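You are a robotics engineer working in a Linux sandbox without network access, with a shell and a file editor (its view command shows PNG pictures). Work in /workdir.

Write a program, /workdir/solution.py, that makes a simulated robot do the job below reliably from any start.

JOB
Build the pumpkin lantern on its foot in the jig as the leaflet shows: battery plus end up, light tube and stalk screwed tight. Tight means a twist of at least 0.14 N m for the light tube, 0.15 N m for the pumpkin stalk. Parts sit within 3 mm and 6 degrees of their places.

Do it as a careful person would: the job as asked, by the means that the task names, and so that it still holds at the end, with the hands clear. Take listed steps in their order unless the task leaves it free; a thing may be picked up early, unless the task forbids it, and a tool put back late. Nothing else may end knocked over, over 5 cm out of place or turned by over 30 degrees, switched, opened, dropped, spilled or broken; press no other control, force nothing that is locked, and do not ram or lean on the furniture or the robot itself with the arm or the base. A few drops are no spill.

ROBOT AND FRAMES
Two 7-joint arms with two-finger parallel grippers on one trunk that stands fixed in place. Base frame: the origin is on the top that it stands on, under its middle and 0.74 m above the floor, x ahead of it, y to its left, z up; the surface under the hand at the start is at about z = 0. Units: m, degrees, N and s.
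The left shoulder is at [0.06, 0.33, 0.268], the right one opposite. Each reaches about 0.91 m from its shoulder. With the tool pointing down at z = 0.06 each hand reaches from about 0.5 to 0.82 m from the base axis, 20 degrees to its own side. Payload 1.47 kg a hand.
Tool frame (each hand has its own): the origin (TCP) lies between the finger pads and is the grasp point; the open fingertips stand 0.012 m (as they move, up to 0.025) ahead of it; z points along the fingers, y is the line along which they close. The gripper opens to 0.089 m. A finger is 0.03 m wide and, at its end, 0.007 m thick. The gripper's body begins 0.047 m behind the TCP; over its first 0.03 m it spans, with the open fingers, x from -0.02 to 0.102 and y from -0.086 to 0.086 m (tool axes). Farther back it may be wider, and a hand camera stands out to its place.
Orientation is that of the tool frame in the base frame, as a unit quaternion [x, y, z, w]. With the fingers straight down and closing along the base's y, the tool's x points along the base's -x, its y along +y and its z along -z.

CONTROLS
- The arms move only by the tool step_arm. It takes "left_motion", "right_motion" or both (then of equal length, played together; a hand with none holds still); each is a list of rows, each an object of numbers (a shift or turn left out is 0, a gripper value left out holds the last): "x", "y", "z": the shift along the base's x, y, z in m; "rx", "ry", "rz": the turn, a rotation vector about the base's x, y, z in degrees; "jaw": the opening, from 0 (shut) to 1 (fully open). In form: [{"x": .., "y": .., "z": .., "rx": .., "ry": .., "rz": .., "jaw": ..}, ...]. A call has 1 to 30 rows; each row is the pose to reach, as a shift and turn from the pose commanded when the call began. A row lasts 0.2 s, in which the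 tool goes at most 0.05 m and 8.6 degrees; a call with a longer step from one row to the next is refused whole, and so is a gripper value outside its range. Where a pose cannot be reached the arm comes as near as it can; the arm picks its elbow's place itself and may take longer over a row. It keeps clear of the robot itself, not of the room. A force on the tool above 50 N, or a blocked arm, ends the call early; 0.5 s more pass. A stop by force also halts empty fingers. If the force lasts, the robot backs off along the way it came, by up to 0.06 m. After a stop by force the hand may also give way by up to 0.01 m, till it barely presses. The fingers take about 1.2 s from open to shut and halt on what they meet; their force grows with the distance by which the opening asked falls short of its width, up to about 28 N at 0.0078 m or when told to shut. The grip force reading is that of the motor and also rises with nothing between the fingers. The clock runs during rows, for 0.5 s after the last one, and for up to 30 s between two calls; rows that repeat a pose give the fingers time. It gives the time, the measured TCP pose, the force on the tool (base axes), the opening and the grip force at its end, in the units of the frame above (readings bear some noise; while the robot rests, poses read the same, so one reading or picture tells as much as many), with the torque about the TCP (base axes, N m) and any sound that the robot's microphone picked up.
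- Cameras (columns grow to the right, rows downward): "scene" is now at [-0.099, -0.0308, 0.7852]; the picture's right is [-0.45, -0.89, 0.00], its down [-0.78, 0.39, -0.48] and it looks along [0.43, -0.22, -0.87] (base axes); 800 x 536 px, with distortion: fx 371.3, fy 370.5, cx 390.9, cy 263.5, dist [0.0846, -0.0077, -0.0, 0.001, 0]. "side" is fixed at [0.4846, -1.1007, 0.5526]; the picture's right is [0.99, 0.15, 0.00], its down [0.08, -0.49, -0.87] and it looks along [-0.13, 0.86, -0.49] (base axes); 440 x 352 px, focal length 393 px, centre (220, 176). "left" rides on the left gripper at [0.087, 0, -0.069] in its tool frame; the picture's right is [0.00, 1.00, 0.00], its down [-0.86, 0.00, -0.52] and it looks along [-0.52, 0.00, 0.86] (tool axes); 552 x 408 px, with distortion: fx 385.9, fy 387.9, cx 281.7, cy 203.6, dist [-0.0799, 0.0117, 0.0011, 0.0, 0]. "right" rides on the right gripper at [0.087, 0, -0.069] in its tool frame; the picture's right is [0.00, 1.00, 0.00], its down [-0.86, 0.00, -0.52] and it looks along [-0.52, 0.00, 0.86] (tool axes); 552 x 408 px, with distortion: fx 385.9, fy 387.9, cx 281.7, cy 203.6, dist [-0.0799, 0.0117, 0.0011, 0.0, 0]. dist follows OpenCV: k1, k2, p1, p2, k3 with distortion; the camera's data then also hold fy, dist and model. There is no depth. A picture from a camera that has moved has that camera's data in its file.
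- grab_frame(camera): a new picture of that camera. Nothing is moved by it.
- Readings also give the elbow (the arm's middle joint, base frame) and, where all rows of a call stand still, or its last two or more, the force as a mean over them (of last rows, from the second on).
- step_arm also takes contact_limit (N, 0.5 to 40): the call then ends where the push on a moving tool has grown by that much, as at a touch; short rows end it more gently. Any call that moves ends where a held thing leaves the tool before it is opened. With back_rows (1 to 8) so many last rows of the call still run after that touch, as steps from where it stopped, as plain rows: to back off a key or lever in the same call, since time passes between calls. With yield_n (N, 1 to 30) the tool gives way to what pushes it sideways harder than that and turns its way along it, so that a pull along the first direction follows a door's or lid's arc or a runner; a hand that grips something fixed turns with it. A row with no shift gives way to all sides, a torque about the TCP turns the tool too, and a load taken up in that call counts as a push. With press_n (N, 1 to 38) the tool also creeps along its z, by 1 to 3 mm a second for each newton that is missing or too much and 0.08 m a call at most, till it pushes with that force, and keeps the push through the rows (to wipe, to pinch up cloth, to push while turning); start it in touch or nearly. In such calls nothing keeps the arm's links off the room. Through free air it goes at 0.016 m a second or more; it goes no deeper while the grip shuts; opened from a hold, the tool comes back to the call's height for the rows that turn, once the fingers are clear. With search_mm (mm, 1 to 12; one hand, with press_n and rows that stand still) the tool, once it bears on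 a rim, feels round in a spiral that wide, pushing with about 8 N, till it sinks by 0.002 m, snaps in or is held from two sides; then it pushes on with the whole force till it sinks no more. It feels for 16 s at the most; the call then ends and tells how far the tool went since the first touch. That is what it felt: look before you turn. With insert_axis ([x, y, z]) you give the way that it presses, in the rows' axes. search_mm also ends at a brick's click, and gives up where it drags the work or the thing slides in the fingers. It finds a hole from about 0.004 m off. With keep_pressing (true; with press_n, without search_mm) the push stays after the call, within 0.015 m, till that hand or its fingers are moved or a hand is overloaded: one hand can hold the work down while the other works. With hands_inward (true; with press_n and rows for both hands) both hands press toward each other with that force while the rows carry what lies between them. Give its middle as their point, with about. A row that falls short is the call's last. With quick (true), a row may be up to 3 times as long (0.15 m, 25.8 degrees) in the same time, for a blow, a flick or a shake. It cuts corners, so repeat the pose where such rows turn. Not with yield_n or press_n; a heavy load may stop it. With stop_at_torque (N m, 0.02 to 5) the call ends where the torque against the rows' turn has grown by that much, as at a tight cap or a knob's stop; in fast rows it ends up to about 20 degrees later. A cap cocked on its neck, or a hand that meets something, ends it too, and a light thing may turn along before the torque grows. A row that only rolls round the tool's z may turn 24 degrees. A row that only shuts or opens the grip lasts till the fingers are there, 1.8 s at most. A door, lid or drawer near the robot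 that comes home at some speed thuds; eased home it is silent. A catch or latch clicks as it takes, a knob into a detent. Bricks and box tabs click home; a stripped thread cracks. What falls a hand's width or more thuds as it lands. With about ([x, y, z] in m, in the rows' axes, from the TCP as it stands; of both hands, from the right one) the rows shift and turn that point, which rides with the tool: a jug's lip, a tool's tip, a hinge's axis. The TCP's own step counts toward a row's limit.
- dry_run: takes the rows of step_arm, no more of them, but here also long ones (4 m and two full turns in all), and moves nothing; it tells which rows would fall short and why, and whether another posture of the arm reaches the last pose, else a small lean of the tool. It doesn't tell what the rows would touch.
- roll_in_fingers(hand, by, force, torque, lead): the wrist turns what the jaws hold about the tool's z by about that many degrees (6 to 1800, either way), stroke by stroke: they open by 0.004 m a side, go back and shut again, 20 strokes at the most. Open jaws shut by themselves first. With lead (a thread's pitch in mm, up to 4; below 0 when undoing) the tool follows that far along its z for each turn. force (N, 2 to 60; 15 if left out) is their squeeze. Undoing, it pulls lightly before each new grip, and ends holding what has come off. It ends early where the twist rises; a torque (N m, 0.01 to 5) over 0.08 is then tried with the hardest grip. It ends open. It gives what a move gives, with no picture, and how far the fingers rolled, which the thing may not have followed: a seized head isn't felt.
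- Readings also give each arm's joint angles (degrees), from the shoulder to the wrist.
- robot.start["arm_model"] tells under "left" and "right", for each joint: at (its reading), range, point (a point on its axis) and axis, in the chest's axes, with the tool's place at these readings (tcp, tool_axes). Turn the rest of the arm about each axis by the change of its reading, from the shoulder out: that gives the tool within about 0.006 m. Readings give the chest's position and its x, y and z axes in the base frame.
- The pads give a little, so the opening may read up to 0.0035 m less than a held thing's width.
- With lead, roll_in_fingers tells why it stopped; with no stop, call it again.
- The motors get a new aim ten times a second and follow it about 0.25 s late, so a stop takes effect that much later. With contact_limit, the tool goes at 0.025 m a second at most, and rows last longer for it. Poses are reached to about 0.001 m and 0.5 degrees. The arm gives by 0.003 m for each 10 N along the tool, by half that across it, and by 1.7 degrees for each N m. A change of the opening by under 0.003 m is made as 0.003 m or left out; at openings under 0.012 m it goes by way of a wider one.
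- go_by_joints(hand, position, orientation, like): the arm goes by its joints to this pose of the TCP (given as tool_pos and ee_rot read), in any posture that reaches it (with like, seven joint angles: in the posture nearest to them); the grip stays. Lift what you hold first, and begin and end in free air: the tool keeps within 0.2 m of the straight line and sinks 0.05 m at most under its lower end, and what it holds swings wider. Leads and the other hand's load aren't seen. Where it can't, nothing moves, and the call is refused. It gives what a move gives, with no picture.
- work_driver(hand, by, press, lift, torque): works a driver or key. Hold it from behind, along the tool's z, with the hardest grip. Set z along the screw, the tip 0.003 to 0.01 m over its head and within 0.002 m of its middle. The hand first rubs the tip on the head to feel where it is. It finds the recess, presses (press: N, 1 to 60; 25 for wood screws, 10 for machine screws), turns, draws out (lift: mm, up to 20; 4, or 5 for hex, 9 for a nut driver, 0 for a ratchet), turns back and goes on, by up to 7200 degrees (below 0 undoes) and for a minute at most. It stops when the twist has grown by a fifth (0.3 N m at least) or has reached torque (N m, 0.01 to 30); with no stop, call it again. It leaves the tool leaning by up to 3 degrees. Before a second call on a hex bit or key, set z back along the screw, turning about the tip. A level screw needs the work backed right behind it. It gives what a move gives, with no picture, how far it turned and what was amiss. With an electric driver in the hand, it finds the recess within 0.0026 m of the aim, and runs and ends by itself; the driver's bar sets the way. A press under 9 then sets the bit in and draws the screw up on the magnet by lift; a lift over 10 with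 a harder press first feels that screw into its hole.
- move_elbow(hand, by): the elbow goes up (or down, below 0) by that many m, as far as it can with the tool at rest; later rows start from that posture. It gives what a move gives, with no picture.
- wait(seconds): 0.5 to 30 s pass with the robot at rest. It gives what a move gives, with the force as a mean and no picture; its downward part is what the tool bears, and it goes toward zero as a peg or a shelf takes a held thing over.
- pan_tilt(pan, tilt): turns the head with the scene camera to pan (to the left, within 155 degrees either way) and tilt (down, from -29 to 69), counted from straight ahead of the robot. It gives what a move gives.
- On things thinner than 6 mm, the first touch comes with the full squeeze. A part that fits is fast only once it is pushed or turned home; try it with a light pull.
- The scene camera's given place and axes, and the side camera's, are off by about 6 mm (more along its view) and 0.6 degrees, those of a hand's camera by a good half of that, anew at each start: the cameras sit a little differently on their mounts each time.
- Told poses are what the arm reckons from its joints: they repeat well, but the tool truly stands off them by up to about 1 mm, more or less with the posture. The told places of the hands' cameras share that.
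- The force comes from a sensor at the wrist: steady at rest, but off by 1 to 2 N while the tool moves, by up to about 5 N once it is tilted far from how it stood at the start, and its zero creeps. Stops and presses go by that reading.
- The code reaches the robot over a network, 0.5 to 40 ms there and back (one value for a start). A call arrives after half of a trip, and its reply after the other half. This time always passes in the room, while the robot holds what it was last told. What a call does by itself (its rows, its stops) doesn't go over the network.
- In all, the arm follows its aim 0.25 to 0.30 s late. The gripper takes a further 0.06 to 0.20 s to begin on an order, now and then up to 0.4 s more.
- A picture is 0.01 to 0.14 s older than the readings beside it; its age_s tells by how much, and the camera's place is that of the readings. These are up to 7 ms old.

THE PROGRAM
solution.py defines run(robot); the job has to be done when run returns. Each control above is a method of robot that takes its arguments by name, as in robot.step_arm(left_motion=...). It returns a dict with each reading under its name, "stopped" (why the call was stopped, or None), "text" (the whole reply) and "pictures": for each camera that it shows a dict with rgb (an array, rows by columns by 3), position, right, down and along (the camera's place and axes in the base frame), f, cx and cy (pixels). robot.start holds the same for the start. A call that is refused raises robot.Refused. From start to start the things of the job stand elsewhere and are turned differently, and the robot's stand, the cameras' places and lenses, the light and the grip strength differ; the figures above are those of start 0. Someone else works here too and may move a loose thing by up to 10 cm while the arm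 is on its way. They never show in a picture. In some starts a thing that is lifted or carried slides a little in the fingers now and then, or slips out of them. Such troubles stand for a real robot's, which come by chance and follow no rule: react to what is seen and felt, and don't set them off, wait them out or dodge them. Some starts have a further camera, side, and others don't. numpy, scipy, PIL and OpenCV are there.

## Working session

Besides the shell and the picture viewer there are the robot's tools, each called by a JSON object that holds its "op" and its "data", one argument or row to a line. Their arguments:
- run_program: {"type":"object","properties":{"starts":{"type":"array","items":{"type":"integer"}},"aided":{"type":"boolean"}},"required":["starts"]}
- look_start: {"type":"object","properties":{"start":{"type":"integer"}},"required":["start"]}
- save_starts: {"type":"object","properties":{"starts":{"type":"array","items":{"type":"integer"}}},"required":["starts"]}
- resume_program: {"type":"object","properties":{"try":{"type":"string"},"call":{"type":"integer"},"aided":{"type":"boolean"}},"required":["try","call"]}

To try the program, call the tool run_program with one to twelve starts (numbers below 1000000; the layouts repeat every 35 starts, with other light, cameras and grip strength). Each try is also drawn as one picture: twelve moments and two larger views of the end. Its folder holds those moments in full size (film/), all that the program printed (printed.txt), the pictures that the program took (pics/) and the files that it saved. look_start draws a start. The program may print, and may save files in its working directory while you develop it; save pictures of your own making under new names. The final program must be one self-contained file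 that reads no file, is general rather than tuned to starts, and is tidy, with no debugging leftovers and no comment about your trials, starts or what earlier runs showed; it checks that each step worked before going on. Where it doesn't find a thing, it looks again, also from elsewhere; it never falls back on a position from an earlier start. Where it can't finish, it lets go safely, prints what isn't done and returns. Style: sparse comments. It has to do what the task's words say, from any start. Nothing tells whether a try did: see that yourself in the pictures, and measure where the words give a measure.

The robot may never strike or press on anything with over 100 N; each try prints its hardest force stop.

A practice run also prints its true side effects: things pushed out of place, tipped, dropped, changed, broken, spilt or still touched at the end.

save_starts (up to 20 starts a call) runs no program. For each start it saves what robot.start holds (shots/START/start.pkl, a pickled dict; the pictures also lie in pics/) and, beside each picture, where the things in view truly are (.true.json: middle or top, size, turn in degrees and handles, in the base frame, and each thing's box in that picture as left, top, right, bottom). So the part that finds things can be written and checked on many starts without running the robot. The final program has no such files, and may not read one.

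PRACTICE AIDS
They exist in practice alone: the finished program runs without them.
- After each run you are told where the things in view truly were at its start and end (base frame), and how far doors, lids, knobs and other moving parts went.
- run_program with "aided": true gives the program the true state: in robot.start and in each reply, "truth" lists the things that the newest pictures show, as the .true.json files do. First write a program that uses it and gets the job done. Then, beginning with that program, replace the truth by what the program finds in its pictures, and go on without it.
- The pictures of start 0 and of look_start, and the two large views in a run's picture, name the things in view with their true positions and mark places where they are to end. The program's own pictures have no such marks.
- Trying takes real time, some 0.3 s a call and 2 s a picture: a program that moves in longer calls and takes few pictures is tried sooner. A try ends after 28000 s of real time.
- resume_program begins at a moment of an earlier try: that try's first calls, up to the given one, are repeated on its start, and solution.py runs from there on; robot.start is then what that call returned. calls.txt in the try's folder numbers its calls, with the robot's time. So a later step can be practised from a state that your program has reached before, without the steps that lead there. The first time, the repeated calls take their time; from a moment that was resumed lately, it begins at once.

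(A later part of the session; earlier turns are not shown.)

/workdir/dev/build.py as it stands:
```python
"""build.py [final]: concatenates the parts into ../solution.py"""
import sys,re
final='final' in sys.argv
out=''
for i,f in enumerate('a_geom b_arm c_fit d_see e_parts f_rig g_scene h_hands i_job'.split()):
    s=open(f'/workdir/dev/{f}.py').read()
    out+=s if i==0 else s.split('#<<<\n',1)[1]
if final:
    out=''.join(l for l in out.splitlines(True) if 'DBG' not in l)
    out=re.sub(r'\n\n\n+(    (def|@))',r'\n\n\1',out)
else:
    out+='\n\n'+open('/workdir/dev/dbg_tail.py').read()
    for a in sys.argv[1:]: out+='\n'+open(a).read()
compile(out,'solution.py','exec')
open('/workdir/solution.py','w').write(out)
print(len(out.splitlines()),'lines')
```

```bash
cd /workdir; for r in runs/05[0-7]_* runs/049_* runs/048_*; do [ -f $r/log.txt ] && (echo -n "$r: "; awk '/add \[.stalk/{f=1} f' $r/log.txt | grep "down\|felt\|roll r\|roll l" | head -2 | cut -c1-150 | tr '\n' '|'; echo); done | cut -c1-300
```

```text
runs/050_start50: [766] down right [-0.01 -0.54  5.95] F [-1.7 -1.8  1.7] M [ 0.12 -0.13 -0.01] 0.0231 True []|[829] roll right [ -0.89  -0.77 179.03] F [-0.9 -1.1  0.4] M [ 0.17 -0.12  0.02] 0.0348 False ['fingers rolled: 1070.0', 'strokes: 7']|
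runs/050_start53: [768] down right [-1.04  0.53  6.84] F [ 0.2 -0.2  0.6] M [ 0.08  0.01 -0.01] 0.0228 True []|[830] roll right [ -0.19   0.33 182.3 ] F [ 0.1  0.1 -0.2] M [-0.02 -0.01 -0.02] 0.0347 False ['fingers rolled: 1000.0', 'strokes: 7']|
runs/050_start54: [722] down right [-0.64 -0.29  7.32] F [-0.8 -0.1  1. ] M [-0.02  0.    0.02] 0.0227 True []|[783] roll right [ -1.18   1.5  184.42] F [-0.1  0.5  0.4] M [-0.08 -0.01  0.01] 0.0343 False ['fingers rolled: 920.0', 'strokes: 6']|
runs/050_start56: [795] down right [0.26 0.83 7.17] F [-0.4 -0.6  1. ] M [0.04 0.04 0.01] 0.0232 True []|[857] roll right [  0.41  -0.5  180.02] F [-0.4 -0.1  0.3] M [ 0.02 -0.03  0.02] 0.0347 False ['fingers rolled: 1120.0', 'strokes: 7']|
runs/050_start57: [788] down right [0.63 0.18 6.66] F [-1.  -0.6  0.5] M [-0.07 -0.06  0.  ] 0.0236 True []|[848] roll right [ -1.9   -0.27 182.59] F [-0.4  0.4 -0.6] M [-0.06 -0.06 -0.03] 0.0357 False ['fingers rolled: 950.0', 'strokes: 6']|
runs/050_start58: [780] down right [-0.03  0.94  6.88] F [-1.4 -1.3 -0.3] M [ 0.03 -0.1  -0.01] 0.024 True []|[839] roll right [  0.89  -0.61 181.2 ] F [-0.9 -0.5 -0.4] M [ 0.09 -0.11 -0.03] 0.036 False ['fingers rolled: 910.0', 'strokes: 6']|
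runs/050_start62: [852] down left [-0.04  0.18  7.03] F [-1.2  0.2  0.9] M [ 0.1  -0.05 -0.02] 0.0229 True []|[915] roll left [  0.38  -0.03 180.04] F [-0.5 -0.3  0.1] M [ 0.04 -0.08  0.  ] 0.0348 False ['fingers rolled: 1160.0', 'strokes: 7']|
runs/050_start63: [772] down right [0.04 0.09 6.69] F [-0.1 -0.3  0.5] M [ 0.04 -0.03 -0.01] 0.023 True []|[832] roll right [ -1.02  -1.09 181.3 ] F [-0.1  0.2 -0.2] M [-0.03 -0.02 -0.01] 0.0349 False ['fingers rolled: 910.0', 'strokes: 6']|
runs/052_start106: [809] down right [-0.16  0.27  7.36] F [-0.8  0.9  0.6] M [ 0.03 -0.02  0.02] 0.0231 True ['stops so far: 1, the hardest at 66 N']|[873] roll right [  1.06  -0.02 180.39] F [-0.3  0.1 -0.2] M [ 0.   -0.05  0.  ] 0.0353 False ['stops so far: 1, the hardest at 66 N', 'fingers rolled
runs/052_start115: [762] down right [0.18 0.4  7.04] F [ 0.2 -0.1  1.3] M [-0.07  0.06 -0.01] 0.0239 True []|[823] roll right [  3.37  -2.47 185.68] F [ 0.7  0.2 -0.1] M [-0.06  0.09 -0.01] 0.0357 False ['fingers rolled: 990.0', 'strokes: 7']|
runs/052_start72: [798] down right [0.41 0.02 6.5 ] F [-1.3 -0.7  0.2] M [-0.01 -0.12  0.01] 0.0235 True []|[860] roll right [ -1.93  -0.61 180.29] F [-0.6 -0.5  0.1] M [ 0.07 -0.11  0.01] 0.0355 False ['fingers rolled: 1030.0', 'strokes: 7']|
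runs/052_start75: [758] down right [-0.36  0.13  6.78] F [ 1.2 -0.9  0.8] M [0.05 0.02 0.01] 0.0231 True []|[820] roll right [ -2.01  -0.4  183.47] F [ 0.3 -0.4  0.4] M [0.05 0.04 0.01] 0.0348 False ['fingers rolled: 1010.0', 'strokes: 7']|
runs/052_start76: [735] down right [0.4  0.1  7.38] F [-1.   0.3  0.1] M [-0.05  0.   -0.02] 0.0232 True []|[798] roll right [  0.12  -1.   180.26] F [-0.2  0.1 -0.9] M [-0.02 -0.03 -0.01] 0.0347 False ['fingers rolled: 1100.0', 'strokes: 7']|
runs/052_start77: [784] down left [ 0.73 -0.91  6.36] F [0.8 0.4 0.2] M [-0.06  0.18  0.03] 0.024 True []|[849] roll left [ -0.11  -0.08 183.36] F [1.1 0.6 0. ] M [-0.08  0.17  0.03] 0.0355 False ['fingers rolled: 1170.0', 'strokes: 7']|
runs/052_start78: [756] down right [-0.56  0.28  7.14] F [-1.  -0.4  0.8] M [-0.04 -0.09 -0.02] 0.0231 True []|[820] roll right [  1.48   1.22 185.49] F [-0.4  0.3  0.1] M [-0.07 -0.06  0.  ] 0.036 False ['fingers rolled: 1110.0', 'strokes: 7']|
runs/052_start90: [775] down right [ 0.69 -0.26  7.62] F [ 0.3 -0.9  1.4] M [ 0.11  0.06 -0.02] 0.0231 True []|[835] roll right [  0.43   0.74 183.16] F [ 0.4 -0.5  0.9] M [0.08 0.07 0.  ] 0.0356 False ['fingers rolled: 980.0', 'strokes: 6']|
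runs/057_start1006: [778] down right [0.25 0.1  6.57] F [-0.4 -1.4  0.8] M [0.12 0.1  0.  ] 0.0228 True []|[843] roll right [ -1.33  -1.46 182.09] F [-0.2 -0.4  0.1] M [0.07 0.   0.01] 0.0348 False ['fingers rolled: 1150.0', 'strokes: 7']|
runs/057_start1015: [873] down right [-0.27 -0.29  7.08] F [-0.8 -1.5  1.3] M [0.08 0.04 0.  ] 0.0237 True []|[933] roll right [ -0.68  -0.87 181.31] F [ 0.1 -0.7  0.3] M [ 0.09  0.04 -0.02] 0.0357 False ['fingers rolled: 960.0', 'strokes: 6']|
runs/057_start1016: [865] down left [ 0.24  0.5  12.47] F [0.4 0.9 1. ] M [-0.14  0.11  0.01] 0.023 True []|[869] felt left [ 1.81 -0.54  7.37] F [0.7 1.4 0.8] M [-0.15  0.07  0.  ] 0.023 True ['the left tool went since the first touch: [-0.0012, -0.0021, -0|
runs/057_start106: [906] down left [ 0.12 -0.5   6.22] F [ 0.  -0.4  0.7] M [0.1  0.03 0.01] 0.0241 True []|[971] roll left [ -0.94  -1.95 180.51] F [ 0.2 -0.8 -0.2] M [0.11 0.03 0.  ] 0.0357 False ['fingers rolled: 1210.0', 'strokes: 7']|
runs/057_start431: [824] down left [0.32 0.81 6.67] F [0.3 0.9 0.7] M [0.03 0.08 0.01] 0.0232 True []|[887] roll left [ -1.35   0.15 182.81] F [0.1 0.3 0. ] M [-0.04  0.02  0.01] 0.0348 False ['fingers rolled: 1140.0', 'strokes: 7']|
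runs/057_start47: [819] down right [-0.53  0.75 11.4 ] F [-0.4 -1.1 -0.5] M [ 0.1   0.08 -0.02] 0.024 True []|[837] felt right [-0.33  0.44  6.5 ] F [-1.4 -1.9  7.7] M [ 0.11  0.08 -0.02] 0.024 False ['the right tool went since the first touch: [0.0, -0.0005, |
runs/057_start49: [741] down right [-0.29  0.61  7.61] F [ 0.7 -1.   0.5] M [0.11 0.05 0.01] 0.0231 True []|[801] roll right [ -0.12   0.11 183.44] F [ 0.6 -0.2 -0.5] M [0.06 0.1  0.  ] 0.0348 False ['fingers rolled: 930.0', 'strokes: 6']|
runs/057_start719: [799] down right [ 0.02 -0.5   9.55] F [ 0.1  0.2 -3.4] M [-0.02 -0.03 -0.02] 0.0228 True []|[819] roll right [  2.01  -1.12 187.93] F [ 0.1  0.2 -0.2] M [-0.04  0.02 -0.01] 0.0 True ['heard: thud', 'fingers rolled: 130.0', 'strokes: 2']|
runs/049_start38: [771] down right [0.24 0.35 6.71] F [0.3 1.1 0.8] M [-0.19  0.03  0.  ] 0.0239 True []|[832] roll right [ -1.37   0.26 184.07] F [-0.1  0.8  0.7] M [-0.15 -0.01 -0.01] 0.0367 False ['fingers rolled: 980.0', 'strokes: 6']|
runs/049_start39: [779] down right [0.6  0.17 6.8 ] F [-0.4  0.1  1.6] M [-0.07 -0.07  0.02] 0.0228 True []|[841] roll right [ -0.2   -0.17 180.5 ] F [0.1 0.  0.7] M [0.02 0.03 0.01] 0.0348 False ['fingers rolled: 1000.0', 'strokes: 7']|
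runs/049_start44: [761] down right [ 0.81  1.57 11.41] F [-0.4 -0.9  0. ] M [0.05 0.07 0.01] 0.0231 True []|[779] felt right [1.01 1.07 7.42] F [-4.2 -1.3  8. ] M [0.09 0.15 0.  ] 0.0231 False ['the right tool went since the first touch: [0.0003, -0.0002, 0.|
runs/049_start48: [852] down right [0.22 0.11 7.06] F [-0.4  0.2 -0.1] M [-0.09 -0.05  0.01] 0.0241 True []|[914] roll right [  1.24  -1.12 183.55] F [-0.2  0.8 -0.5] M [-0.13 -0.04  0.02] 0.0357 False ['fingers rolled: 930.0', 'strokes: 6']|
runs/049_start52: [766] down right [ 0.52 -0.11  6.8 ] F [ 0.1 -0.8  0.7] M [0.09 0.04 0.01] 0.023 True []|[828] roll right [  0.08  -0.63 181.38] F [ 0.7 -0.4 -0.1] M [0.05 0.12 0.  ] 0.0347 False ['fingers rolled: 1030.0', 'strokes: 7']|
runs/049_start60: [760] down left [ 0.57 -0.07  7.69] F [-1.  -0.3  0.1] M [0.02 0.01 0.05] 0.0228 True []|[826] roll left [ -0.86   0.91 181.47] F [ 0.1  0.  -1. ] M [0.   0.02 0.02] 0.0344 False ['fingers rolled: 1110.0', 'strokes: 7']|
runs/049_start61: [745] down right [-0.27 -0.35  6.93] F [-0.2 -0.2  1. ] M [-0.01  0.05  0.01] 0.0232 True []|[808] roll right [  1.35   1.61 181.09] F [0.3 0.3 0.4] M [-0.04  0.05  0.01] 0.035 False ['fingers rolled: 1170.0', 'strokes: 7']|
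runs/049_start86: [803] down right [-0.25 -0.15  7.43] F [-0.2 -1.1  1.5] M [ 0.14 -0.02  0.  ] 0.023 True []|[866] roll right [  0.31   1.54 181.83] F [ 0.2 -0.9  0.9] M [ 0.13  0.02 -0.01] 0.0349 False ['fingers rolled: 1080.0', 'strokes: 7']|
runs/048_start46: [858] down left [-0.46 -0.53  6.95] F [0.7 0.1 0.4] M [-0.01  0.14 -0.01] 0.0228 True []|[924] roll left [  0.19  -1.04 180.88] F [ 0.5  0.  -0.4] M [ 0.    0.08 -0.01] 0.0348 False ['fingers rolled: 1130.0', 'strokes: 7']|
runs/048_start47: [858] down right [-0.01 -0.52  7.6 ] F [-0.3 -1.2  0.5] M [ 0.11  0.01 -0.02] 0.0228 True []|[920] roll right [ -0.23  -0.35 180.51] F [ 0.2 -0.9  0.1] M [ 0.16  0.03 -0.01] 0.0348 False ['fingers rolled: 1060.0', 'strokes: 7']|
runs/048_start49: [795] down right [0.11 0.18 7.64] F [ 0.2 -0.5  0.2] M [0.15 0.09 0.01] 0.0228 True []|[859] roll right [  2.09   0.13 181.08] F [ 0.6 -0.2 -0.3] M [0.06 0.09 0.  ] 0.0348 False ['fingers rolled: 1080.0', 'strokes: 7']|
runs/048_start51: 
runs/048_start55: [825] down right [ 0.99  1.31 11.98] F [ 0.  -0.1  0.7] M [ 0.01 -0.03  0.  ] 0.0232 True []|[830] felt right [ 1.53 -0.14  6.69] F [0.4 0.3 1.4] M [ 0.02 -0.04  0.  ] 0.0232 True ['the right tool went since the first touch: [0.0011, -0.0006, |
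runs/048_start59: [824] down right [0.2  0.3  7.61] F [-1.6  0.7 -0.4] M [-0.14 -0.19 -0.01] 0.0232 True []|[886] roll right [  0.15   0.98 184.91] F [-1.2  0.5 -0.7] M [-0.09 -0.19  0.  ] 0.0347 False ['fingers rolled: 1050.0', 'strokes: 7']|
runs/048_start69: [891] down right [-0.01  0.35  6.63] F [0.3 0.4 0.1] M [-0.05 -0.09 -0.01] 0.0232 True []|[954] roll right [ -2.37   0.64 184.84] F [-1.1  0.9 -0.4] M [-0.13 -0.17 -0.01] 0.0347 False ['fingers rolled: 990.0', 'strokes: 7']|
runs/048_start80: [815] down right [-0.25 -0.26 10.68] F [-0.7 -0.8 -0.4] M [-0.1  -0.05  0.03] 0.0232 True []|[833] felt right [0.16 0.9  5.87] F [-2.6 -0.2  8.3] M [-0.11 -0.01  0.03] 0.0232 False ['the right tool went since the first touch: [0.0006, -0.0009,|
```

```bash
cd /workdir; ls runs/057_start719 | head -30; grep -n "roll_in" runs/057_start719/calls.txt | cut -c1-200; awk '$1+0>0' runs/057_start719/calls.txt | sed -n '405,440p' | cut -c1-200
```

```text
calls.txt
end.pkl
film
film.png
log.txt
moves.txt
pics
printed.txt
snap_0660.pkl
snap_0824.pkl
snap_0864.pkl
snap_0886.pkl
snap_0914.pkl
snap_1170.pkl
snap_1341.pkl
snap_1489.pkl
snap_1620.pkl
snap_1818.pkl
snap_1970.pkl
snap_2193.pkl
snap_2407.pkl
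snap_2428.pkl
snap_2664.pkl
snap_2902.pkl
snap_2962.pkl
snap_3021.pkl
snap_3215.pkl
snap_3370.pkl
snap_3476.pkl
snap_3681.pkl
131:131 263.1 s roll_in_fingers
480:480 819.1 s roll_in_fingers
405 680.3 s wait
406 680.3 s grab_frame
407 681.6 s step_arm
408 683.5 s go_by_joints
409 684.9 s step_arm
410 685.9 s wait
411 685.9 s grab_frame
412 687.4 s step_arm
413 688.9 s step_arm
414 690.3 s step_arm
415 693.6 s step_arm
416 695.9 s go_by_joints
417 696.9 s wait
418 696.9 s grab_frame
419 697.9 s step_arm
420 699.2 s step_arm
421 701.0 s step_arm
422 720.2 s step_arm
423 721.3 s step_arm
424 723.2 s step_arm
425 724.6 s step_arm
426 728.3 s go_by_joints
427 729.3 s wait
428 729.3 s grab_frame
429 733.9 s go_by_joints
430 735.0 s wait
431 735.0 s grab_frame
432 737.4 s step_arm
433 738.4 s go_by_joints
434 739.3 s step_arm
435 740.3 s wait
436 740.3 s grab_frame
437 741.6 s step_arm
438 743.3 s step_arm
439 744.6 s step_arm
440 746.4 s step_arm
```

```bash
cd /workdir; sed -n '468,484p' runs/057_start719/calls.txt; grep -n "^\[79[0-9]\]\|^\[8[01][0-9]\]" runs/057_start719/moves.txt | cut -c1-260; grep "^\[79[0-9]\]\|^\[8[01][0-9]\]" runs/057_start719/log.txt | cut -c1-260; cat dev/dbg_tail.py
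```

```text
468 785.8 s go_by_joints
469 786.8 s wait
470 786.8 s grab_frame
471 791.3 s go_by_joints
472 792.3 s wait
473 792.4 s grab_frame
474 794.5 s go_by_joints
475 795.5 s wait
476 795.5 s grab_frame
477 796.4 s step_arm
478 797.9 s step_arm
479 799.4 s step_arm
480 819.1 s roll_in_fingers
481 820.2 s step_arm
482 820.9 s step_arm
483 822.9 s step_arm
484 823.6 s step_arm
[796] held stalk right ['r', 'l'] q0.78 s0.55 [ 0.1  -0.99 -0.01] [ 0.12 -0.19  1.7 ] | err [-0.38  1.61 -0.48] tilt 0/0
[799] down right [ 0.02 -0.5   9.55] F [ 0.1  0.2 -3.4] M [-0.02 -0.03 -0.02] 0.0228 True []
[819] stopped roll_in_fingers the grip shut on nothing
[819] roll right [  2.01  -1.12 187.93] F [ 0.1  0.2 -0.2] M [-0.04  0.02 -0.01] 0.0 True ['heard: thud', 'fingers rolled: 130.0', 'strokes: 2']
import pickle, traceback, time, copy
OBJ = {('k', k.name): k for k in KINDS}; OBJ.update({('g', k.name, i): g for k in KINDS for i, g in enumerate(GRASPS[k])}); IDS = {id(v): k for k, v in OBJ.items()}
def plain(o):
    if id(o) in IDS: return ('OBJ', IDS[id(o)])
    if isinstance(o, (Thing, Picture)): return (type(o).__name__, id(o), {k: plain(v) for k, v in o.__dict__.items() if k != 'cache'})
    if isinstance(o, dict): return {k: plain(v) for k, v in o.items()}
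    if isinstance(o, list): return [plain(v) for v in o]
    if isinstance(o, tuple): return ('tuple', [plain(v) for v in o])
    return o
def snapshot(job, step, why, quiet=False):
    if not quiet: log('TROUBLE', step.__name__, why, '|', ' < '.join(f'{f.name}:{f.lineno}' for f in traceback.extract_tb(why.__traceback__)[:0:-1]) if why else '')
    d = {k: v for k, v in job.__dict__.items() if k not in ('robot', 'cells', 'arms', 'state', 'drops', 'follow')}
    d['state'] = {k: v for k, v in job.state.items() if k != 'pictures'}
    d['LOG'] = [] if quiet else list(LOG)[-6:]
    pickle.dump(plain(d), open(f'step_{NOW[0]:04.0f}.pkl' if quiet else f'snap_{NOW[0]:04.0f}.pkl' if why else 'end.pkl', 'wb'))
Job.snapshot = snapshot
def run(robot):
    t0 = time.time(); job = Job(robot); job.build()
    log('cpu', time.process_time(), 'wall', t0 % 1e4, time.time() - t0, 'MB', resource.getrusage(0).ru_maxrss // 1024); snapshot(job, run, None)

def versus(job, seen):
    V = seen.kind.shape.vertices; c = apply(seen.pose, (V.min(0) + V.max(0)) / 2)
    ts = [t for t in getattr(job, 'truth', None) or [] if seen.kind.name in t['name']]
    if not ts: return ''
    t = min(ts, key=lambda t: np.linalg.norm(c - t['centre']))
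    return f"| err {(c - t['centre']) * 1000} tilt {angle(seen.pose[:3, 2], EZ):.0f}/{t['tilt']}"
Job.versus = versus

PRESS = ['']
def trace(job, name, arguments, reply):
    press = ''.join(l for l in reply['text'].split('\n') if 'hardest press' in l)
    if name != 'wait':
        print(f"{NOW[0]:.1f}", name, arguments.get('hand', ''), *[np.degrees(job.joints(h)).round().astype(int).tolist() for h in HANDS], np.round(arguments.get('like', [])).astype(int).tolist(), file=open('moves.txt', 'a'))
    if press != PRESS[0]: PRESS[0] = press; log('PRESS', name, press)
Job.trace = trace
def rich(o, seen):
    if isinstance(o, tuple):
        if o[0] == 'OBJ': return OBJ.get(o[1])
        if o[0] == 'tuple': return tuple(rich(v, seen) for v in o[1])
        if o[1] not in seen:
            c = {'Thing': Thing, 'Picture': Picture}[o[0]]; x = seen[o[1]] = c.__new__(c); x.__dict__.update(rich(o[2], seen))
            if c is Picture: x.cache = {}
        return seen[o[1]]
    if isinstance(o, dict): return {k: rich(v, seen) for k, v in o.items()}
    if isinstance(o, list): return [rich(v, seen) for v in o]
    return o
def resumed(robot, snap):
    d = rich(pickle.load(open('/workdir/runs/' + snap, 'rb')), {}); d.pop('LOG'); st = d.pop('state'); st.update(robot.start)
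    st['pictures'] = {h: robot.grab_frame(camera=h)['pictures'][h] for h in HANDS}
    class W:
        start = st
        def __getattr__(s, k): return getattr(robot, k)
    job = Job(W()); job.__dict__.update(d); return job
def finish(job):
    job.ready = True; job.build(); snapshot(job, run, None)
```

```bash
cd /workdir/dev; cat h_hands.py
```

```text
from g_scene import *
#<<<


# ---------------------------------------------------------------- grasps

class Grasp:
    """A tool pose in a part's frame. With a final grasp the part can be assembled."""

    def __init__(self, tips, z, x, width, cost=0.0, final=False):
        R = axes(np.asarray(z, float), np.asarray(x, float))
        self.pose = frame(np.asarray(tips) / 1000 - finger_reach(width / 1000) * R[:, 2], R)
        self.width, self.cost, self.final = width / 1000, cost, final


def round_grasps(width, ways):
    """Grasps all round a part's z axis: (tilt off the axis, x and z of the fingertips' middle, cost, final)."""
    out = []
    for tilt, x, z, cost, final in ways:
        for yaw in range(0, 360, 20):
            R = turn(EZ, yaw)
            lean = R @ turn(EY, -tilt)
            out.append(Grasp(R @ [x, 0, z], -lean[:, 2], lean[:, 0], width, cost, final))
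    return out


def leaning(tilts, reach, z, final):
    """Ways of gripping with the lower corner of the fingers at this height, so far past the axis."""
    return [(t, np.sign(t) * (15 * np.cos(np.radians(t)) - reach), z + 15 * np.sin(np.radians(abs(t))), 1.0, final)
            for t in tilts]


def lying(tilts, reach, z, cost=6.0):
    """Ways of gripping a part on its side, with no corner of the fingers farther than this past the axis."""
    return [(t, np.sign(t) * (reach - 15 * abs(np.cos(np.radians(t)))), z, cost, False) for t in tilts]


def end_grasps(length, reach):
    """Grasps of a round part by its two ends, with a corner of the fingers."""
    return [Grasp(reach * heading(a) + (15 - reach) * heading(a + corner) + length / 2 * EZ, heading(a), heading(a + side), length, 7.0)
            for a in range(0, 360, 20) for corner in (90, -90) for side in (90, -90)]


def lobe_grasps():
    out = []
    for end in (1, -1):
        out.append(Grasp([6, 0, 44.6 * end], -end * EZ, -EX, 12, final=True))
        for face, tilt in ((1, 0), (1, 20), (1, 40), (1, -12), (-1, 0), (-1, 20)):
            z = turn(EY, end * face * tilt) @ (face * EX)
            inward = np.cross(z, EY) * -end * face
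            corner = np.array([face * (9 if face > 0 else 2.5), 0, (45 + max(-tilt, 0) / 8) * end])
            if tilt > 0:
                corner += [0, 0, -end * 1.0]
            for camera in (1, -1):
                out.append(Grasp(corner - 15 * inward, z, camera * inward, 12, 0.3 - 0.3 * camera + abs(tilt) / 100))
        for side in (1, -1):
            for tilt in (0, 25, -25):
                z = turn(EX, tilt) @ (side * EY)
                out.append(Grasp(24 * EX + 7 * z, z, end * EZ, 19.5, 1.5 + abs(tilt) / 6))
            out += [Grasp([0, 3 * side, 60 * end], side * EY, camera * EZ, 8, 3.0) for camera in (1, -1)]
        out.append(Grasp([33, 0, 0], EX, end * EZ, 60, 4.0))
    return out


GRASPS = {
    BATTERY: (round_grasps(14, [(0, 0, 34, 0, True), (90, 5, 10, 0, False), (-90, -5, 10, 0.5, False), (180, 0, 16, 0, False)]
                           + leaning((20, 40, 55, -20, -35), 6, 30, True) + lying((55, 72, 108, 125, -60, -120), 5.3, 20)
                           + lying((90, -90), 4.5, 44) + lying((90, -90), 4.5, 4))
              + end_grasps(50.5, 4.2)),
    TUBE: (round_grasps(32, [(0, 0, 72, 0, True), (90, 9, 42, 0, False), (-90, -9, 42, 0.3, False), (90, 9, 25, 1, False),
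                             (-90, -9, 25, 1, False), (120, 4, 38, 1, False), (-120, -4, 38, 1, False), (60, 4, 30, 1, False),
                             (-60, -4, 30, 1, False), (90, 9, 80, 3, False), (-90, -9, 80, 3, False)]
                        + leaning((35, 55, -35), 8, 65, False) + lying((90, -90), 4.5, 45) + lying((45, 135), 14, 55))
           + round_grasps(7.8, [(90, 4, 119, 9, False), (-90, -4, 119, 9, False)])),
    LOBE: lobe_grasps(),
    CROWN: (round_grasps(26, [(0, 0, 15.7, 0, True)] + leaning((20, 40, -20, -35), 5, 15.7, True))
            + [Grasp(40.4 * heading(a) + 7.5 * EZ, EZ, heading(a + side), 7.5) for a in range(0, 360, 20) for side in (90, -90)]),
    LEAF: (round_grasps(22, [(0, 0, 3, 0, True)] + leaning((20, 40, -20, -35), 4, 2.8, True))
           + [Grasp(corner + 15 * np.sign(t) * turn(EY, 8 + t) @ EX, turn(EY, 8 + t) @ EZ, side * EX, 32, abs(t) / 10)
              for t, corner in ((0, [35.5, 0, 3.1]), (20, [25, 0, 4.6]), (35, [26, 0, 4.5]), (-20, [31, 0, 3.8]), (-35, [30, 0, 3.9]))
              for side in (1, -1)]),
    STALK: (round_grasps(23, [(0, 0, 13, 0, True)] + leaning((20, -20), 11, 10, False) + lying((45, -40, 65, 90), 9.5, 19, 1.0)
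                         + [(135, 0, 11, 6, False), (-135, 0, 11, 6, False)] + lying((115, -65, -90, -115), 9, 18))
            + end_grasps(32, 7))}


UPWARD = [EZ] + [EZ + 0.5 * heading(a) for a in range(0, 360, 60)]


def backed(T, distance):
    return shifted(T, -distance * T[:3, 2])


def partners(thing):
    """The final grasps that a second hand can take of this held part, the roomiest first."""
    first = inv(thing.pose)
    points = np.vstack([apply(backed(first, d), hand_points(thing.grasp.width + 0.012, 0.008)) for d in (0, 0.02)])
    found = []
    for other in GRASPS[thing.kind]:
        if other.final and not other.cost:
            boxes = hand_boxes(other.width + 0.014)
            room = min(box_distance(apply(inv(backed(other.pose, d)), points), boxes).min() for d in (0, 0.03))
            aside = abs(other.pose[:3, 1] @ first[:3, 1])
            if room > 0.004:
                found.append((min(room, 0.008) + 0.01 * aside, other))
    return [other for _, other in sorted(found, key=lambda f: -f[0])[:2]]


def restings(thing):
    """The poses in which a held part can be set down, the best first. From a small lean it falls upright."""
    kind, found = thing.kind, []
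    spins = [flat(0, 0, a) for a in range(0, 360, 360 if kind.symmetry == 360 else 5)] + [frame(R=turn(EX, 180))] * (kind is LOBE)
    tipping = np.degrees(np.arctan2(kind.shape.vertices[0, 0], kind.centre[2]))
    for rest in kind.rests:
        upright = rest[2, 2] > 0.99
        rest = min((rest @ S for S in spins), key=lambda T: (T @ inv(thing.pose))[2, 2])
        along = (rest @ inv(thing.pose))[:3, 2]
        lean = max(angle(along, -EZ) - 63, 0)
        rest = frame(R=turn(np.cross(along, -EZ), lean)) @ rest
        found.append((0 if upright and lean < 0.72 * tipping else angle(along, -EZ) + 1,
                      shifted(rest, -apply(rest, kind.shape.vertices)[:, 2].min() * EZ)))
    return [rest for _, rest in sorted(found, key=lambda f: f[0])]


def serves(thing):
    """Whether the part is held so that it can be assembled."""
    slid = thing.pose @ thing.grasp.pose
    return thing.grasp.final and np.linalg.norm(slid[:3, 3]) < 0.009 and angle(slid[:3, 2], EZ) < 12 and thing.misses < 3


# ---------------------------------------------------------------- handling

class Hands(Scene):
    """Picks parts up, hands them over and puts them down."""

    tried = ()

    def way_out(self, hand, T, q, near, wide, ways):
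        """A straight way from T to free air: its end and the joints there, or None."""
        steps = np.arange(0, 0.241, 0.01)
        for way in ways:
            tools = np.array([shifted(T, d * unit(way)) for d in steps])
            free = np.flatnonzero((wide.hand_slack(tools) >= 0.002) & (steps > 0.015))
            if not len(free):
                continue
            tools = tools[:free[0] + 1]
            room = near.hand_slack(tools)
            if room.min() < min(room[0], 0) - 0.002:
                continue
            joints, good = self.arms[hand].solve(tools, np.tile(q, (len(tools), 1)))
            if good.all() and np.abs(np.diff(joints, axis=0)).max() < 0.15 and wide.slack(joints[-1])[0] >= -0.005:
                return tools[-1], joints[-1]
        return None

    def withdraw(self, hand, skip=(), back=True):
        """Takes the hand straight out into free air, along its own axis or upward."""
        T, q = self.tool(hand), self.joints(hand)
        wide = self.space(hand)
        if wide.slack(q)[0] >= 0:
            return
        near = self.space(hand, load=None, skip=skip, margin=0.002, floor=0.001)
        ways = [-T[:3, 2], EZ - T[:3, 2], EZ][::1 if back else -1]
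        first = shifted(T, 0.035 * ways[0])
        out = self.way_out(hand, T, q, near, wide, ways)
        later = out or self.way_out(hand, first, q, near, wide, UPWARD)
        for goal in [out[0]] if out else [first, later[0] if later else shifted(first, 0.03 * EZ)]:
            reply = self.line(hand, goal, 0.015)
            if reply["stopped"]:
                raise Trouble(f"the {hand} hand stopped on its way out: {reply['stopped']}")

    def plan_pick(self, thing, hands):
        """The cheapest (hand, grasp, its tool pose, opening, pose in free air, joints there) from which the work can go on."""
        kind, pose, options = thing.kind, thing.pose, []
        if kind.symmetry < 360:
            pose = pose @ flat(0, 0, bearing(pose[2, :3]))
        grasps = [g for g in GRASPS[kind] if (pose @ g.pose)[2, 2] < -0.45]
        idle = {hand: self.asides(OTHER[hand], thing.centre())[0] for hand in hands}
        for hand in hands:
            for spare, extra in ((0.014, 0), (0.007, 2)):
                for width in {g.width for g in grasps}:
                    group = [g for g in grasps if g.width == width]
                    tools = np.array([pose @ g.pose for g in group])
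                    costs = np.array([extra + g.cost * (2 if thing.grasp else 1) + 1.5 * (not g.final) + (angle(T[:3, 2], -EZ) / 35) ** 2
                                      + 3 * sum(h == hand and gap(T, U)[0] < 0.02 and gap(T, U)[1] < 30 for h, U in self.tried)
                                      for g, T in zip(group, tools)])
                    near = self.space(hand, width + spare, None, (thing,), idle[hand], margin=thing.berth, floor=0.0005)
                    costs += 60 * np.maximum(0.01 - near.near_hand(tools, near.points, np.zeros(len(near.points))), 0)
                    options += [(cost, hand, group[i], width + spare, q, near) for cost, i, q in self.ranked(hand, tools, near, costs)]
                if sum(o[1] == hand for o in options) > 30:
                    break
        options.sort(key=lambda o: o[0] + 3 * np.linalg.norm(thing.centre() - self.arms[o[1]].shoulder))
        wide = {(hand, opening): self.space(hand, opening, None, other=idle[hand]) for hand, opening in {(o[1], o[3]) for o in options}}
        for _, hand, grasp, opening, q, near in options[:40]:
            T = pose @ grasp.pose
            if near.hand_slack([backed(T, d) for d in (0.012, 0.024, 0.035)]).min() >= -0.001:
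                out = self.way_out(hand, backed(T, 0.035), q, near, wide[hand, opening], [-T[:3, 2]] + UPWARD)
                if out:
                    return (hand, grasp, T, opening, *out)
        return None

    def close_in(self, hand, goal, limit=8):
        """The last stretch to a grasp, ending at a touch."""
        reply = self.line(hand, goal, 0.005, contact_limit=limit)
        if reply["stopped"] and gap(self.tool(hand), goal)[0] > 0.0025:
            raise Trouble(f"the {hand} hand met something: {reply['stopped']}")

    def grip(self, hand, grasp):
        got, width = self.jaw(hand, 0), grasp.width
        log("grip", hand, got, self.state[hand + "_gripper_force"])  # DBG
        if not width - 0.0055 < got < width + (0.003 if grasp.final else 0.005):
            self.jaw(hand, max(got, width) + 0.01)
            raise Trouble(f"the {hand} hand closed to {got * 1000:.0f} mm, not {width * 1000:.0f} mm")

    def hold(self, hand, thing, pose, grasp, goal):
        """Notes that this hand, sent to the goal, has gripped the part at this pose; the pads centre it."""
        to_tool = inv(self.tool(hand))
        thing.pose, thing.grasp = shifted(to_tool @ pose, -(to_tool @ goal)[1, 3] * EY), grasp
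        thing.misses, thing.berth, self.tried, self.held[hand] = 0, 0.003, [], thing

    def pick(self, thing, plan):
        """Looks at a loose part, picks it up and gives the hand."""
        kind = thing.kind
        hand = plan[0] if plan else self.by_shoulder(thing.centre())[thing.misses // 2 % 2]
        thing.misses += 1
        pics = [self.inspect(hand, thing.centre(), bearing(-plan[2][:3, 0]) if plan else 100 * thing.misses)]
        for _ in range(3):
            if thing not in self.things:
                self.lost = (kind, thing.centre()) if len(pics) > 1 else None
                raise Trouble(f"the {kind.name} is not where it was")
            plan = self.plan_pick(thing, [hand])
            if plan is None and len(pics) == 1:
                pics.append(self.inspect(hand, thing.centre(), bearing(pics[0].pose[:3, 2])))
                self.observe(pics[::-1])
                continue
            if plan is None or self.cover(thing) and thing.misses < 3:
                break
            _, grasp, planned, opening, above, q = plan
            self.tried = [*self.tried, (hand, planned)]
            self.make_room(hand, thing.centre())
            self.jaw(hand, opening)
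            if not self.travel(hand, above, q):
                continue
            if self.line(hand, backed(planned, 0.035))["stopped"]:
                raise Trouble(f"the {hand} hand met something over the {kind.name}")
            pics = [self.picture(hand), pics[0]]
            self.observe(pics)
            LOG.append(("pick", self.state["t"], kind, [bare(p) for p in pics], thing.pose, None, None, None))  # DBG
            if thing in self.things:
                goal = self.nearest_grasp(thing, grasp, planned)
                distance, degrees = gap(goal, planned)
                near = self.space(hand, opening, None, (thing,), margin=0.001, floor=0)
                log("pick", kind.name, hand, f"q{thing.quality:.2f} d{distance * 1000:.1f} a{degrees:.1f} tilt{angle(goal[:3, 2], -EZ):.0f} w{grasp.width}", grasp.final, thing.centre(), near.hand_slack([goal, backed(goal, 0.015)]) * 1000, self.versus(thing))  # DBG
                if distance < 0.012 and degrees < 15 and near.hand_slack([goal, backed(goal, 0.015)]).min() >= 0:
                    self.line(hand, backed(goal, 0.025))
                    self.in_vain.append((kind, thing.pose))
                    thing.berth = min(thing.berth + 0.002, 0.007)
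                    self.close_in(hand, goal)
                    self.things.remove(thing)
                    self.lost = kind, thing.centre()
                    self.grip(hand, grasp)
                    self.in_vain, self.lost = [], None
                    self.hold(hand, thing, thing.pose, grasp, goal)
                    self.withdraw(hand, back=False)
                    return hand
            self.withdraw(hand)
        if plan is None:
            thing.berth = max(thing.berth - 0.001, 0.0015)
            if thing.misses > 1 and not self.plan_pick(thing, HANDS):
                self.nudge(thing)
        raise Trouble(f"no way was found to grip the {kind.name}")

    def nearest_grasp(self, thing, grasp, planned):
< truncated lines 273-313 >
...seen.shown:.2f}", d[:3, 3] * 1000, np.degrees(rotvec(d[:3, :3])), self.versus(seen))  # DBG
        return seen

    def side_view(self, hand):
        """The other hand's picture of what this hand holds, if it can get one."""
        thing = self.held[hand]
        centre = apply(self.tool(hand), thing.centre())
        across, leaflet = bearing(self.tool(hand)[:3, 1]), bearing(self.leaflet[:3, 3] - centre)
        aside = 70 * (thing.kind is LEAF)
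        pic = self.view(OTHER[hand], centre, [
            (d, across + a, s, abs(abs(wrap(a, 180)) - aside) / 25 + abs(s - 65) / 20 + 8 * d + 2 * (abs(wrap(across + a - leaflet)) < 45)
             + self.rng.uniform(0, 2 * thing.misses))
            for d in (0.24, 0.3, 0.37) for a in range(0, 360, 20) for s in (45, 60, 75)])
        self.step_aside(OTHER[hand], centre)
        return [pic] if pic else []

    def examine(self, hand):
        """Measures how the part lies in the hand, in doubt with both cameras."""
        thing, seen = self.held[hand], None
        if thing.kind is not TUBE:
            seen = self.measure([self.picture(hand)], hand)
            slide, swing = gap(self.tool(hand) @ thing.pose, seen.pose)
            seen = seen if slide < 0.008 and swing < 8 and seen.quality > 0.5 else None
        if seen is None or seen.quality < 0.65 or thing.misses:
            pics = self.side_view(hand)
            both = self.measure([self.picture(hand)] + pics, hand)
            seen = both if both.quality > 0.4 else seen
        if seen is None:
            raise Trouble(f"the {thing.kind.name} is not seen in the {hand} hand")
        thing.pose = inv(self.tool(hand)) @ seen.pose

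    def plan_handover(self, giver):
        """The giver's pose and joints, the taker's grasp, and its pose and joints in free air."""
        taker, thing = OTHER[giver], self.held[giver]
        across = np.sign(self.arms[taker].shoulder[1]) * 90
        foot = self.foot[giver][:3, 3]
        spots = np.array([(x, y, z) for x in (0.2, 0.28, 0.36, 0.44) for y in np.arange(-0.24, 0.25, 0.08) for z in (0.14, 0.2)])
        spot_costs = 6 * spots[:, 2] + 25 * np.maximum(0.22 - np.linalg.norm((spots - foot)[:, :2], axis=1), 0) + 2 * abs(spots[:, 1])
        gives, takes, costs, grasps = [], [], [], []
        for grasp in partners(thing):
            second = thing.pose @ grasp.pose
            lateral = unit(EZ - second[:3, 2])
            down = -EX if second[2, 2] < -0.9 else EZ
            local = frame(apply(thing.pose, thing.kind.centre), axes(lateral, down))
            for azimuth, lean, pitch in np.stack(np.meshgrid([-40, -20, 0, 20, 40], [0, 30, 55], [-25, 0, 25]), -1).reshape(-1, 3):
                R = turn(EZ, azimuth) @ turn(EY, -lean) @ turn(EX, pitch) @ axes(heading(across), -EZ)
                for spot, cost in zip(spots, spot_costs):
                    gives.append(frame(spot, R) @ inv(local))
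                    takes.append(backed(gives[-1] @ second, 0.09))
                    costs.append(cost + (abs(azimuth) + lean + abs(pitch)) / 80)
                    grasps.append(grasp)
        if not gives:
            return None
        order = np.argsort(costs + self.rng.uniform(0, 2, len(costs)))
        mine = self.space(giver, other=self.folded(taker))
        theirs = self.space(taker, 0.05, None, ("held",), self.folded(giver))
        gives, takes, costs = np.array(gives), np.array(takes), np.array(costs)
        for chunk in np.split(order, range(150, len(order), 150)):
            chunk = chunk[(mine.hand_slack(gives[chunk]) >= 0) & (theirs.hand_slack(takes[chunk]) >= 0)]
            best = [{i: (cost, q) for cost, i, q in self.ranked(hand, tools[chunk], space)[::-1]} if len(chunk) else {}
                    for hand, tools, space in ((giver, gives, mine), (taker, takes, theirs))]
            for i in sorted(set(best[0]) & set(best[1]), key=lambda i: costs[chunk[i]] + best[0][i][0] + best[1][i][0])[:6]:
                k, grasp = chunk[i], grasps[chunk[i]]
                tools = np.array([backed(takes[k], -d) for d in np.linspace(0, 0.09, 4)])
                q, good = self.arms[taker].solve(tools, np.tile(best[1][i][1], (4, 1)))
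                near = self.space(taker, grasp.width + 0.014, None, ("held",), (best[0][i][1], gives[k], self.width(giver)), margin=0.002)
                if good.all() and np.abs(q[0] - q[-1]).max() < 0.6 and near.slack(q).min() >= 0:
                    return gives[k], best[0][i][1], grasp, takes[k], q[0]
        return None

    def hand_over(self, giver):
        """Passes the part to the other hand, which takes it with a final grasp; False if there is no way."""
        taker, thing = OTHER[giver], self.held[giver]
        plan = self.plan_handover(giver)
        if plan is None:
            return False
        if not self.travel(giver, *plan[:2]):
            self.make_room(giver, plan[0][:3, 3])
            if not self.travel(giver, *plan[:2]):
                return False
        grasp, wait, q = plan[2:]
        self.jaw(taker, grasp.width + 0.014)
        if not self.travel(taker, wait, q, self.space(taker, margin=0.012)):
            return False
        for _ in range(2):
            seen = self.measure([self.picture(taker), self.picture(giver)], giver)
            if seen.quality < 0.4:
                raise Trouble(f"the {thing.kind.name} is not seen in the {giver} hand")
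            slid = gap(self.tool(giver) @ thing.pose, seen.pose)
            if slid[0] > 0.012 or slid[1] > 10:
                thing.pose = inv(self.tool(giver)) @ seen.pose
                raise Trouble(f"the {thing.kind.name} has slid in the {giver} hand")
            goal = self.nearest_grasp(seen, grasp, wait)
            if self.line(taker, backed(goal, 0.025))["stopped"]:
                raise Trouble("the hands met")
            if seen.quality > 0.7:
                break
        self.close_in(taker, goal, 5)
        self.grip(taker, grasp)
        log("forces", self.force(giver), self.force(taker))  # DBG
        self.jaw(giver, thing.grasp.width + 0.012)
        self.held[giver] = None
        self.hold(taker, thing, seen.pose, grasp, goal)
        self.line(giver, backed(self.tool(giver), 0.06))
        return True

    def awkwardness(self, spots, room):
        """How hard it would be to grip a part at these spots, which leave so much room round it."""
        reach = self.reach(spots)
        return (40 * np.maximum(0.07 - room, 0) + 30 * np.maximum(0.33 - reach, 0) + 10 * np.maximum(reach - 0.5, 0)
                + 20 * np.maximum(0.22 - spots[:, 0], 0) + self.rng.uniform(0, 0.3, len(spots)))

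    def free_spots(self, hand):
        """Spots for the part in this hand, the best first, and their costs."""
        spots = apply(self.leaflet, [(x, y, 0) for x in np.arange(-0.42, 0.43, 0.03) for y in np.arange(-0.54, -0.13, 0.03)])
        room = self.space(hand).tree.query(spots + 0.02 * EZ)[0] - self.held[hand].kind.radius
        foot, shoulder, tool = (np.linalg.norm((spots - p)[:, :2], axis=1)
                                for p in (self.foot[hand][:3, 3], self.arms[hand].shoulder, self.tool(hand)[:3, 3]))
        costs = self.awkwardness(spots, room) + 20 * np.maximum(0.2 - foot, 0) + 10 * np.maximum(shoulder - 0.55, 0) + 2 * tool
        best = []
        for i in np.argsort(costs):
            if room[i] > 0.015 and len(best) < 14 and all(np.linalg.norm(spots[i] - spots[k]) > 0.05 for k in best):
                best.append(i)
        return spots[best], costs[best]

    def put_down(self, hand):
        """Sets the part down on a free spot, in the best way of resting that this grasp allows."""
        thing = self.held[hand]
        spots, costs = self.free_spots(hand)
        self.make_room(hand, spots[0])
        near = self.space(hand, self.width(hand) + 0.012, None, margin=0.01, floor=0.0005)
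        for rest in restings(thing):
            poses = [flat(*spot[:2], yaw) @ rest for spot in spots for yaw in range(0, 360, 45)]
            for _, i, q in self.ranked(hand, np.array(poses) @ inv(thing.pose), near, np.repeat(costs, 8))[:8]:
                out = self.way_out(hand, poses[i] @ inv(thing.pose), q, near, self.space(hand), [EZ])
                if out and self.travel(hand, *out):
                    self.attempt(self.examine, hand)
                    if not self.held[hand]:
                        return True
                    goal = poses[i] @ inv(thing.pose)
                    self.line(hand, shifted(goal, (out[0][2, 3] - goal[2, 3]) * EZ))
                    self.line(hand, shifted(goal, -0.006 * EZ), 0.005, contact_limit=2.5)
                    self.let_go(hand)
                    self.withdraw(hand, (thing,))
                    return True
        return False

    def pushes(self, group, near):
        """Tool poses with the shut fingertips just behind these parts, the shift that pushes the first clear, and a cost for each."""
        thing = group[0]
        points, centre = np.vstack([apply(t.pose, t.kind.points) for t in group]), thing.centre()
        least = min(near.tree.query(points)[0].min(), 0.004) - 0.0025
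        tips = box_corners(near.boxes[:2]).reshape(-1, 3)
        leans = [(0, 0)] + [(lean, azimuth) for lean in (25, 45) for azimuth in range(0, 360, 45)]
        for way in map(heading, range(0, 360, 20)):
            clear = [near.tree.query(points + s * way)[0].min() >= least for s in np.arange(0.01, 0.071, 0.01)]
            length = 0.01 * (clear + [False]).index(False)
            if length > 0.025:
                spot = (centre + length * way)[None]
                cost = self.awkwardness(spot, near.tree.query(spot)[0] - thing.kind.radius)[0]
                cost += 4 * sum(angle(way, before) < 35 for before in thing.pushed)
                for lean, azimuth in leans:
                    for side in (1, -1):
                        R = turn(heading(azimuth), lean) @ axes(-EZ, side * np.cross(EZ, way))
                        low = tips @ R[2]
                        middle = R @ (finger_reach(0) * EZ + tips[low < low.min() + 0.004].mean(0) * [1, 1, 0])
                        T = frame([*(centre - middle)[:2], 0.002 - low.min()], R)
                        tools = np.array([shifted(T, -d * way) for d in np.arange(0, 0.1, 0.005)])
                        free = np.flatnonzero(near.near_hand(tools, points, np.zeros(len(points))) < 0.006)
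                        if len(free) and free[-1] < len(tools) - 1:
                            yield tools[free[-1] + 1], (length + 0.007) * way, cost + lean / 60

    def nudge(self, thing):
        """Pushes a part that cannot be gripped toward open room, every other time with those that touch it."""
        options, group = [], [thing] + self.neighbours(thing, 0.012) * (thing.misses % 2)
        for hand in HANDS:
            idle = self.asides(OTHER[hand], thing.centre())[0]
            near = self.space(hand, 0, None, group, idle, margin=0.003, floor=0.001)
            pushes = list(self.pushes(group, near))
            spaces = near, self.space(hand, 0, None, other=idle, margin=0.002, floor=0.001), self.space(hand, 0, None, other=idle)
            if pushes:
                options += [(cost, hand, *pushes[i][:2], q, spaces)
                            for cost, i, q in self.ranked(hand, [p[0] for p in pushes], near, [p[2] for p in pushes])]
        for _, hand, T, shift, q, (near, close, wide) in sorted(options, key=lambda o: o[0])[:60]:
            joints, good = self.arms[hand].solve(np.array([shifted(T, s * shift) for s in np.linspace(0, 1, 6)]), np.tile(q, (6, 1)))
            out = good.all() and near.slack(joints).min() >= 0 and self.way_out(hand, T, q, close, wide, [-T[:3, 2]] + UPWARD)
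            if out:
                self.make_room(hand, thing.centre())
                self.jaw(hand, 0)
                if self.travel(hand, *out):
                    log("nudge", hand, thing.centre(), shift, angle(T[:3, 2], -EZ))  # DBG
                    thing.pushed, thing.berth = thing.pushed + [shift], 0.003
                    self.line(hand, blend(T, out[0], 0.03 / max(gap(T, out[0])[0], 0.03)))
                    self.close_in(hand, T, 4)
                    self.line(hand, shifted(T, shift), 0.0025, contact_limit=4)
                    for part in group:
                        part.pose = shifted(part.pose, self.tool(hand)[:3, 3] - T[:3, 3] - 0.007 * unit(shift))
                    self.line(hand, shifted(self.tool(hand), -0.008 * unit(shift)))
                    self.withdraw(hand, group)
                    return

    def let_go(self, hand, spare=0.012):
        thing, self.held[hand] = self.held[hand], None
        thing.pose = self.tool(hand) @ thing.pose
        self.things.append(thing)
        self.jaw(hand, thing.grasp.width + spare)
        return thing

    def neighbours(self, thing, within=0.04):
        """The loose parts round this one, the nearest first."""
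        tree = cKDTree(apply(thing.pose, thing.kind.points))
        rooms = {t: tree.query(apply(t.pose, t.kind.points))[0].min() for t in self.things if t is not thing and not t.placed}
        return [t for t in sorted(rooms, key=rooms.get) if rooms[t] < within]

    def cover(self, thing):
        """A loose part that lies on this one, or None."""
        mine = apply(thing.pose, thing.kind.points)
        for other in self.neighbours(thing):
            theirs = apply(other.pose, other.kind.points)
            distance, i = cKDTree(mine[:, :2]).query(theirs[:, :2])
            over = distance < 0.002
            if over.sum() > 12 and (theirs[over, 2] - mine[i[over], 2]).mean() > 0.005:
                return other
        return None

    def choose(self, kind):
        """The part to pick up next and a plan for it: one of this kind, or else one that is in its way."""
        foot = self.foot["left"][:3, 3]
        wanted = sorted(self.loose(kind), key=lambda t: np.linalg.norm(t.centre() - foot) + 0.3 * t.misses - 0.5 * t.quality)
        free = [t for t in wanted if not self.cover(t)]
        for thing in free + [u for t in wanted if t.misses for u in self.neighbours(t) if not self.cover(u)] + wanted:
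            plan = self.plan_pick(thing, HANDS)
            if plan:
                return thing, plan
        return min(wanted, key=lambda t: t.misses), None

    def fetch(self, kind):
        """Gets a part of this kind into a hand with a final grasp, and gives that hand."""
        for _ in range(5):
            hand = next((h for h in HANDS if self.held[h]), None)
            if hand is None:
                self.find(kind)
                hand = self.pick(*self.choose(kind))
            if self.held[hand].kind is kind:
                if serves(self.held[hand]):
                    return hand
                if self.hand_over(hand):
                    return OTHER[hand]
            if not self.put_down(hand):
                break
        raise Trouble(f"the {kind.name} could not be taken in a way that serves")
```

```bash
cd /workdir/dev; cat > /tmp/r.py <<'E'
def run(robot):
    print(robot.start['text'])
    for k in range(3):
        r = robot.wait(seconds=0.5)
        print(r['right_ft_force'], r['right_moment'], r['right_tool_pos'], r['right_grip_width'])
    for c in ('right','left','scene'):
        r = robot.grab_frame(camera=c)
        print([t for t in r.get('truth', []) if t['name'][-4:] in ('talk','leaf','tube')])
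E
python3 build.py /tmp/r.py
```

```text
2549 lines
```

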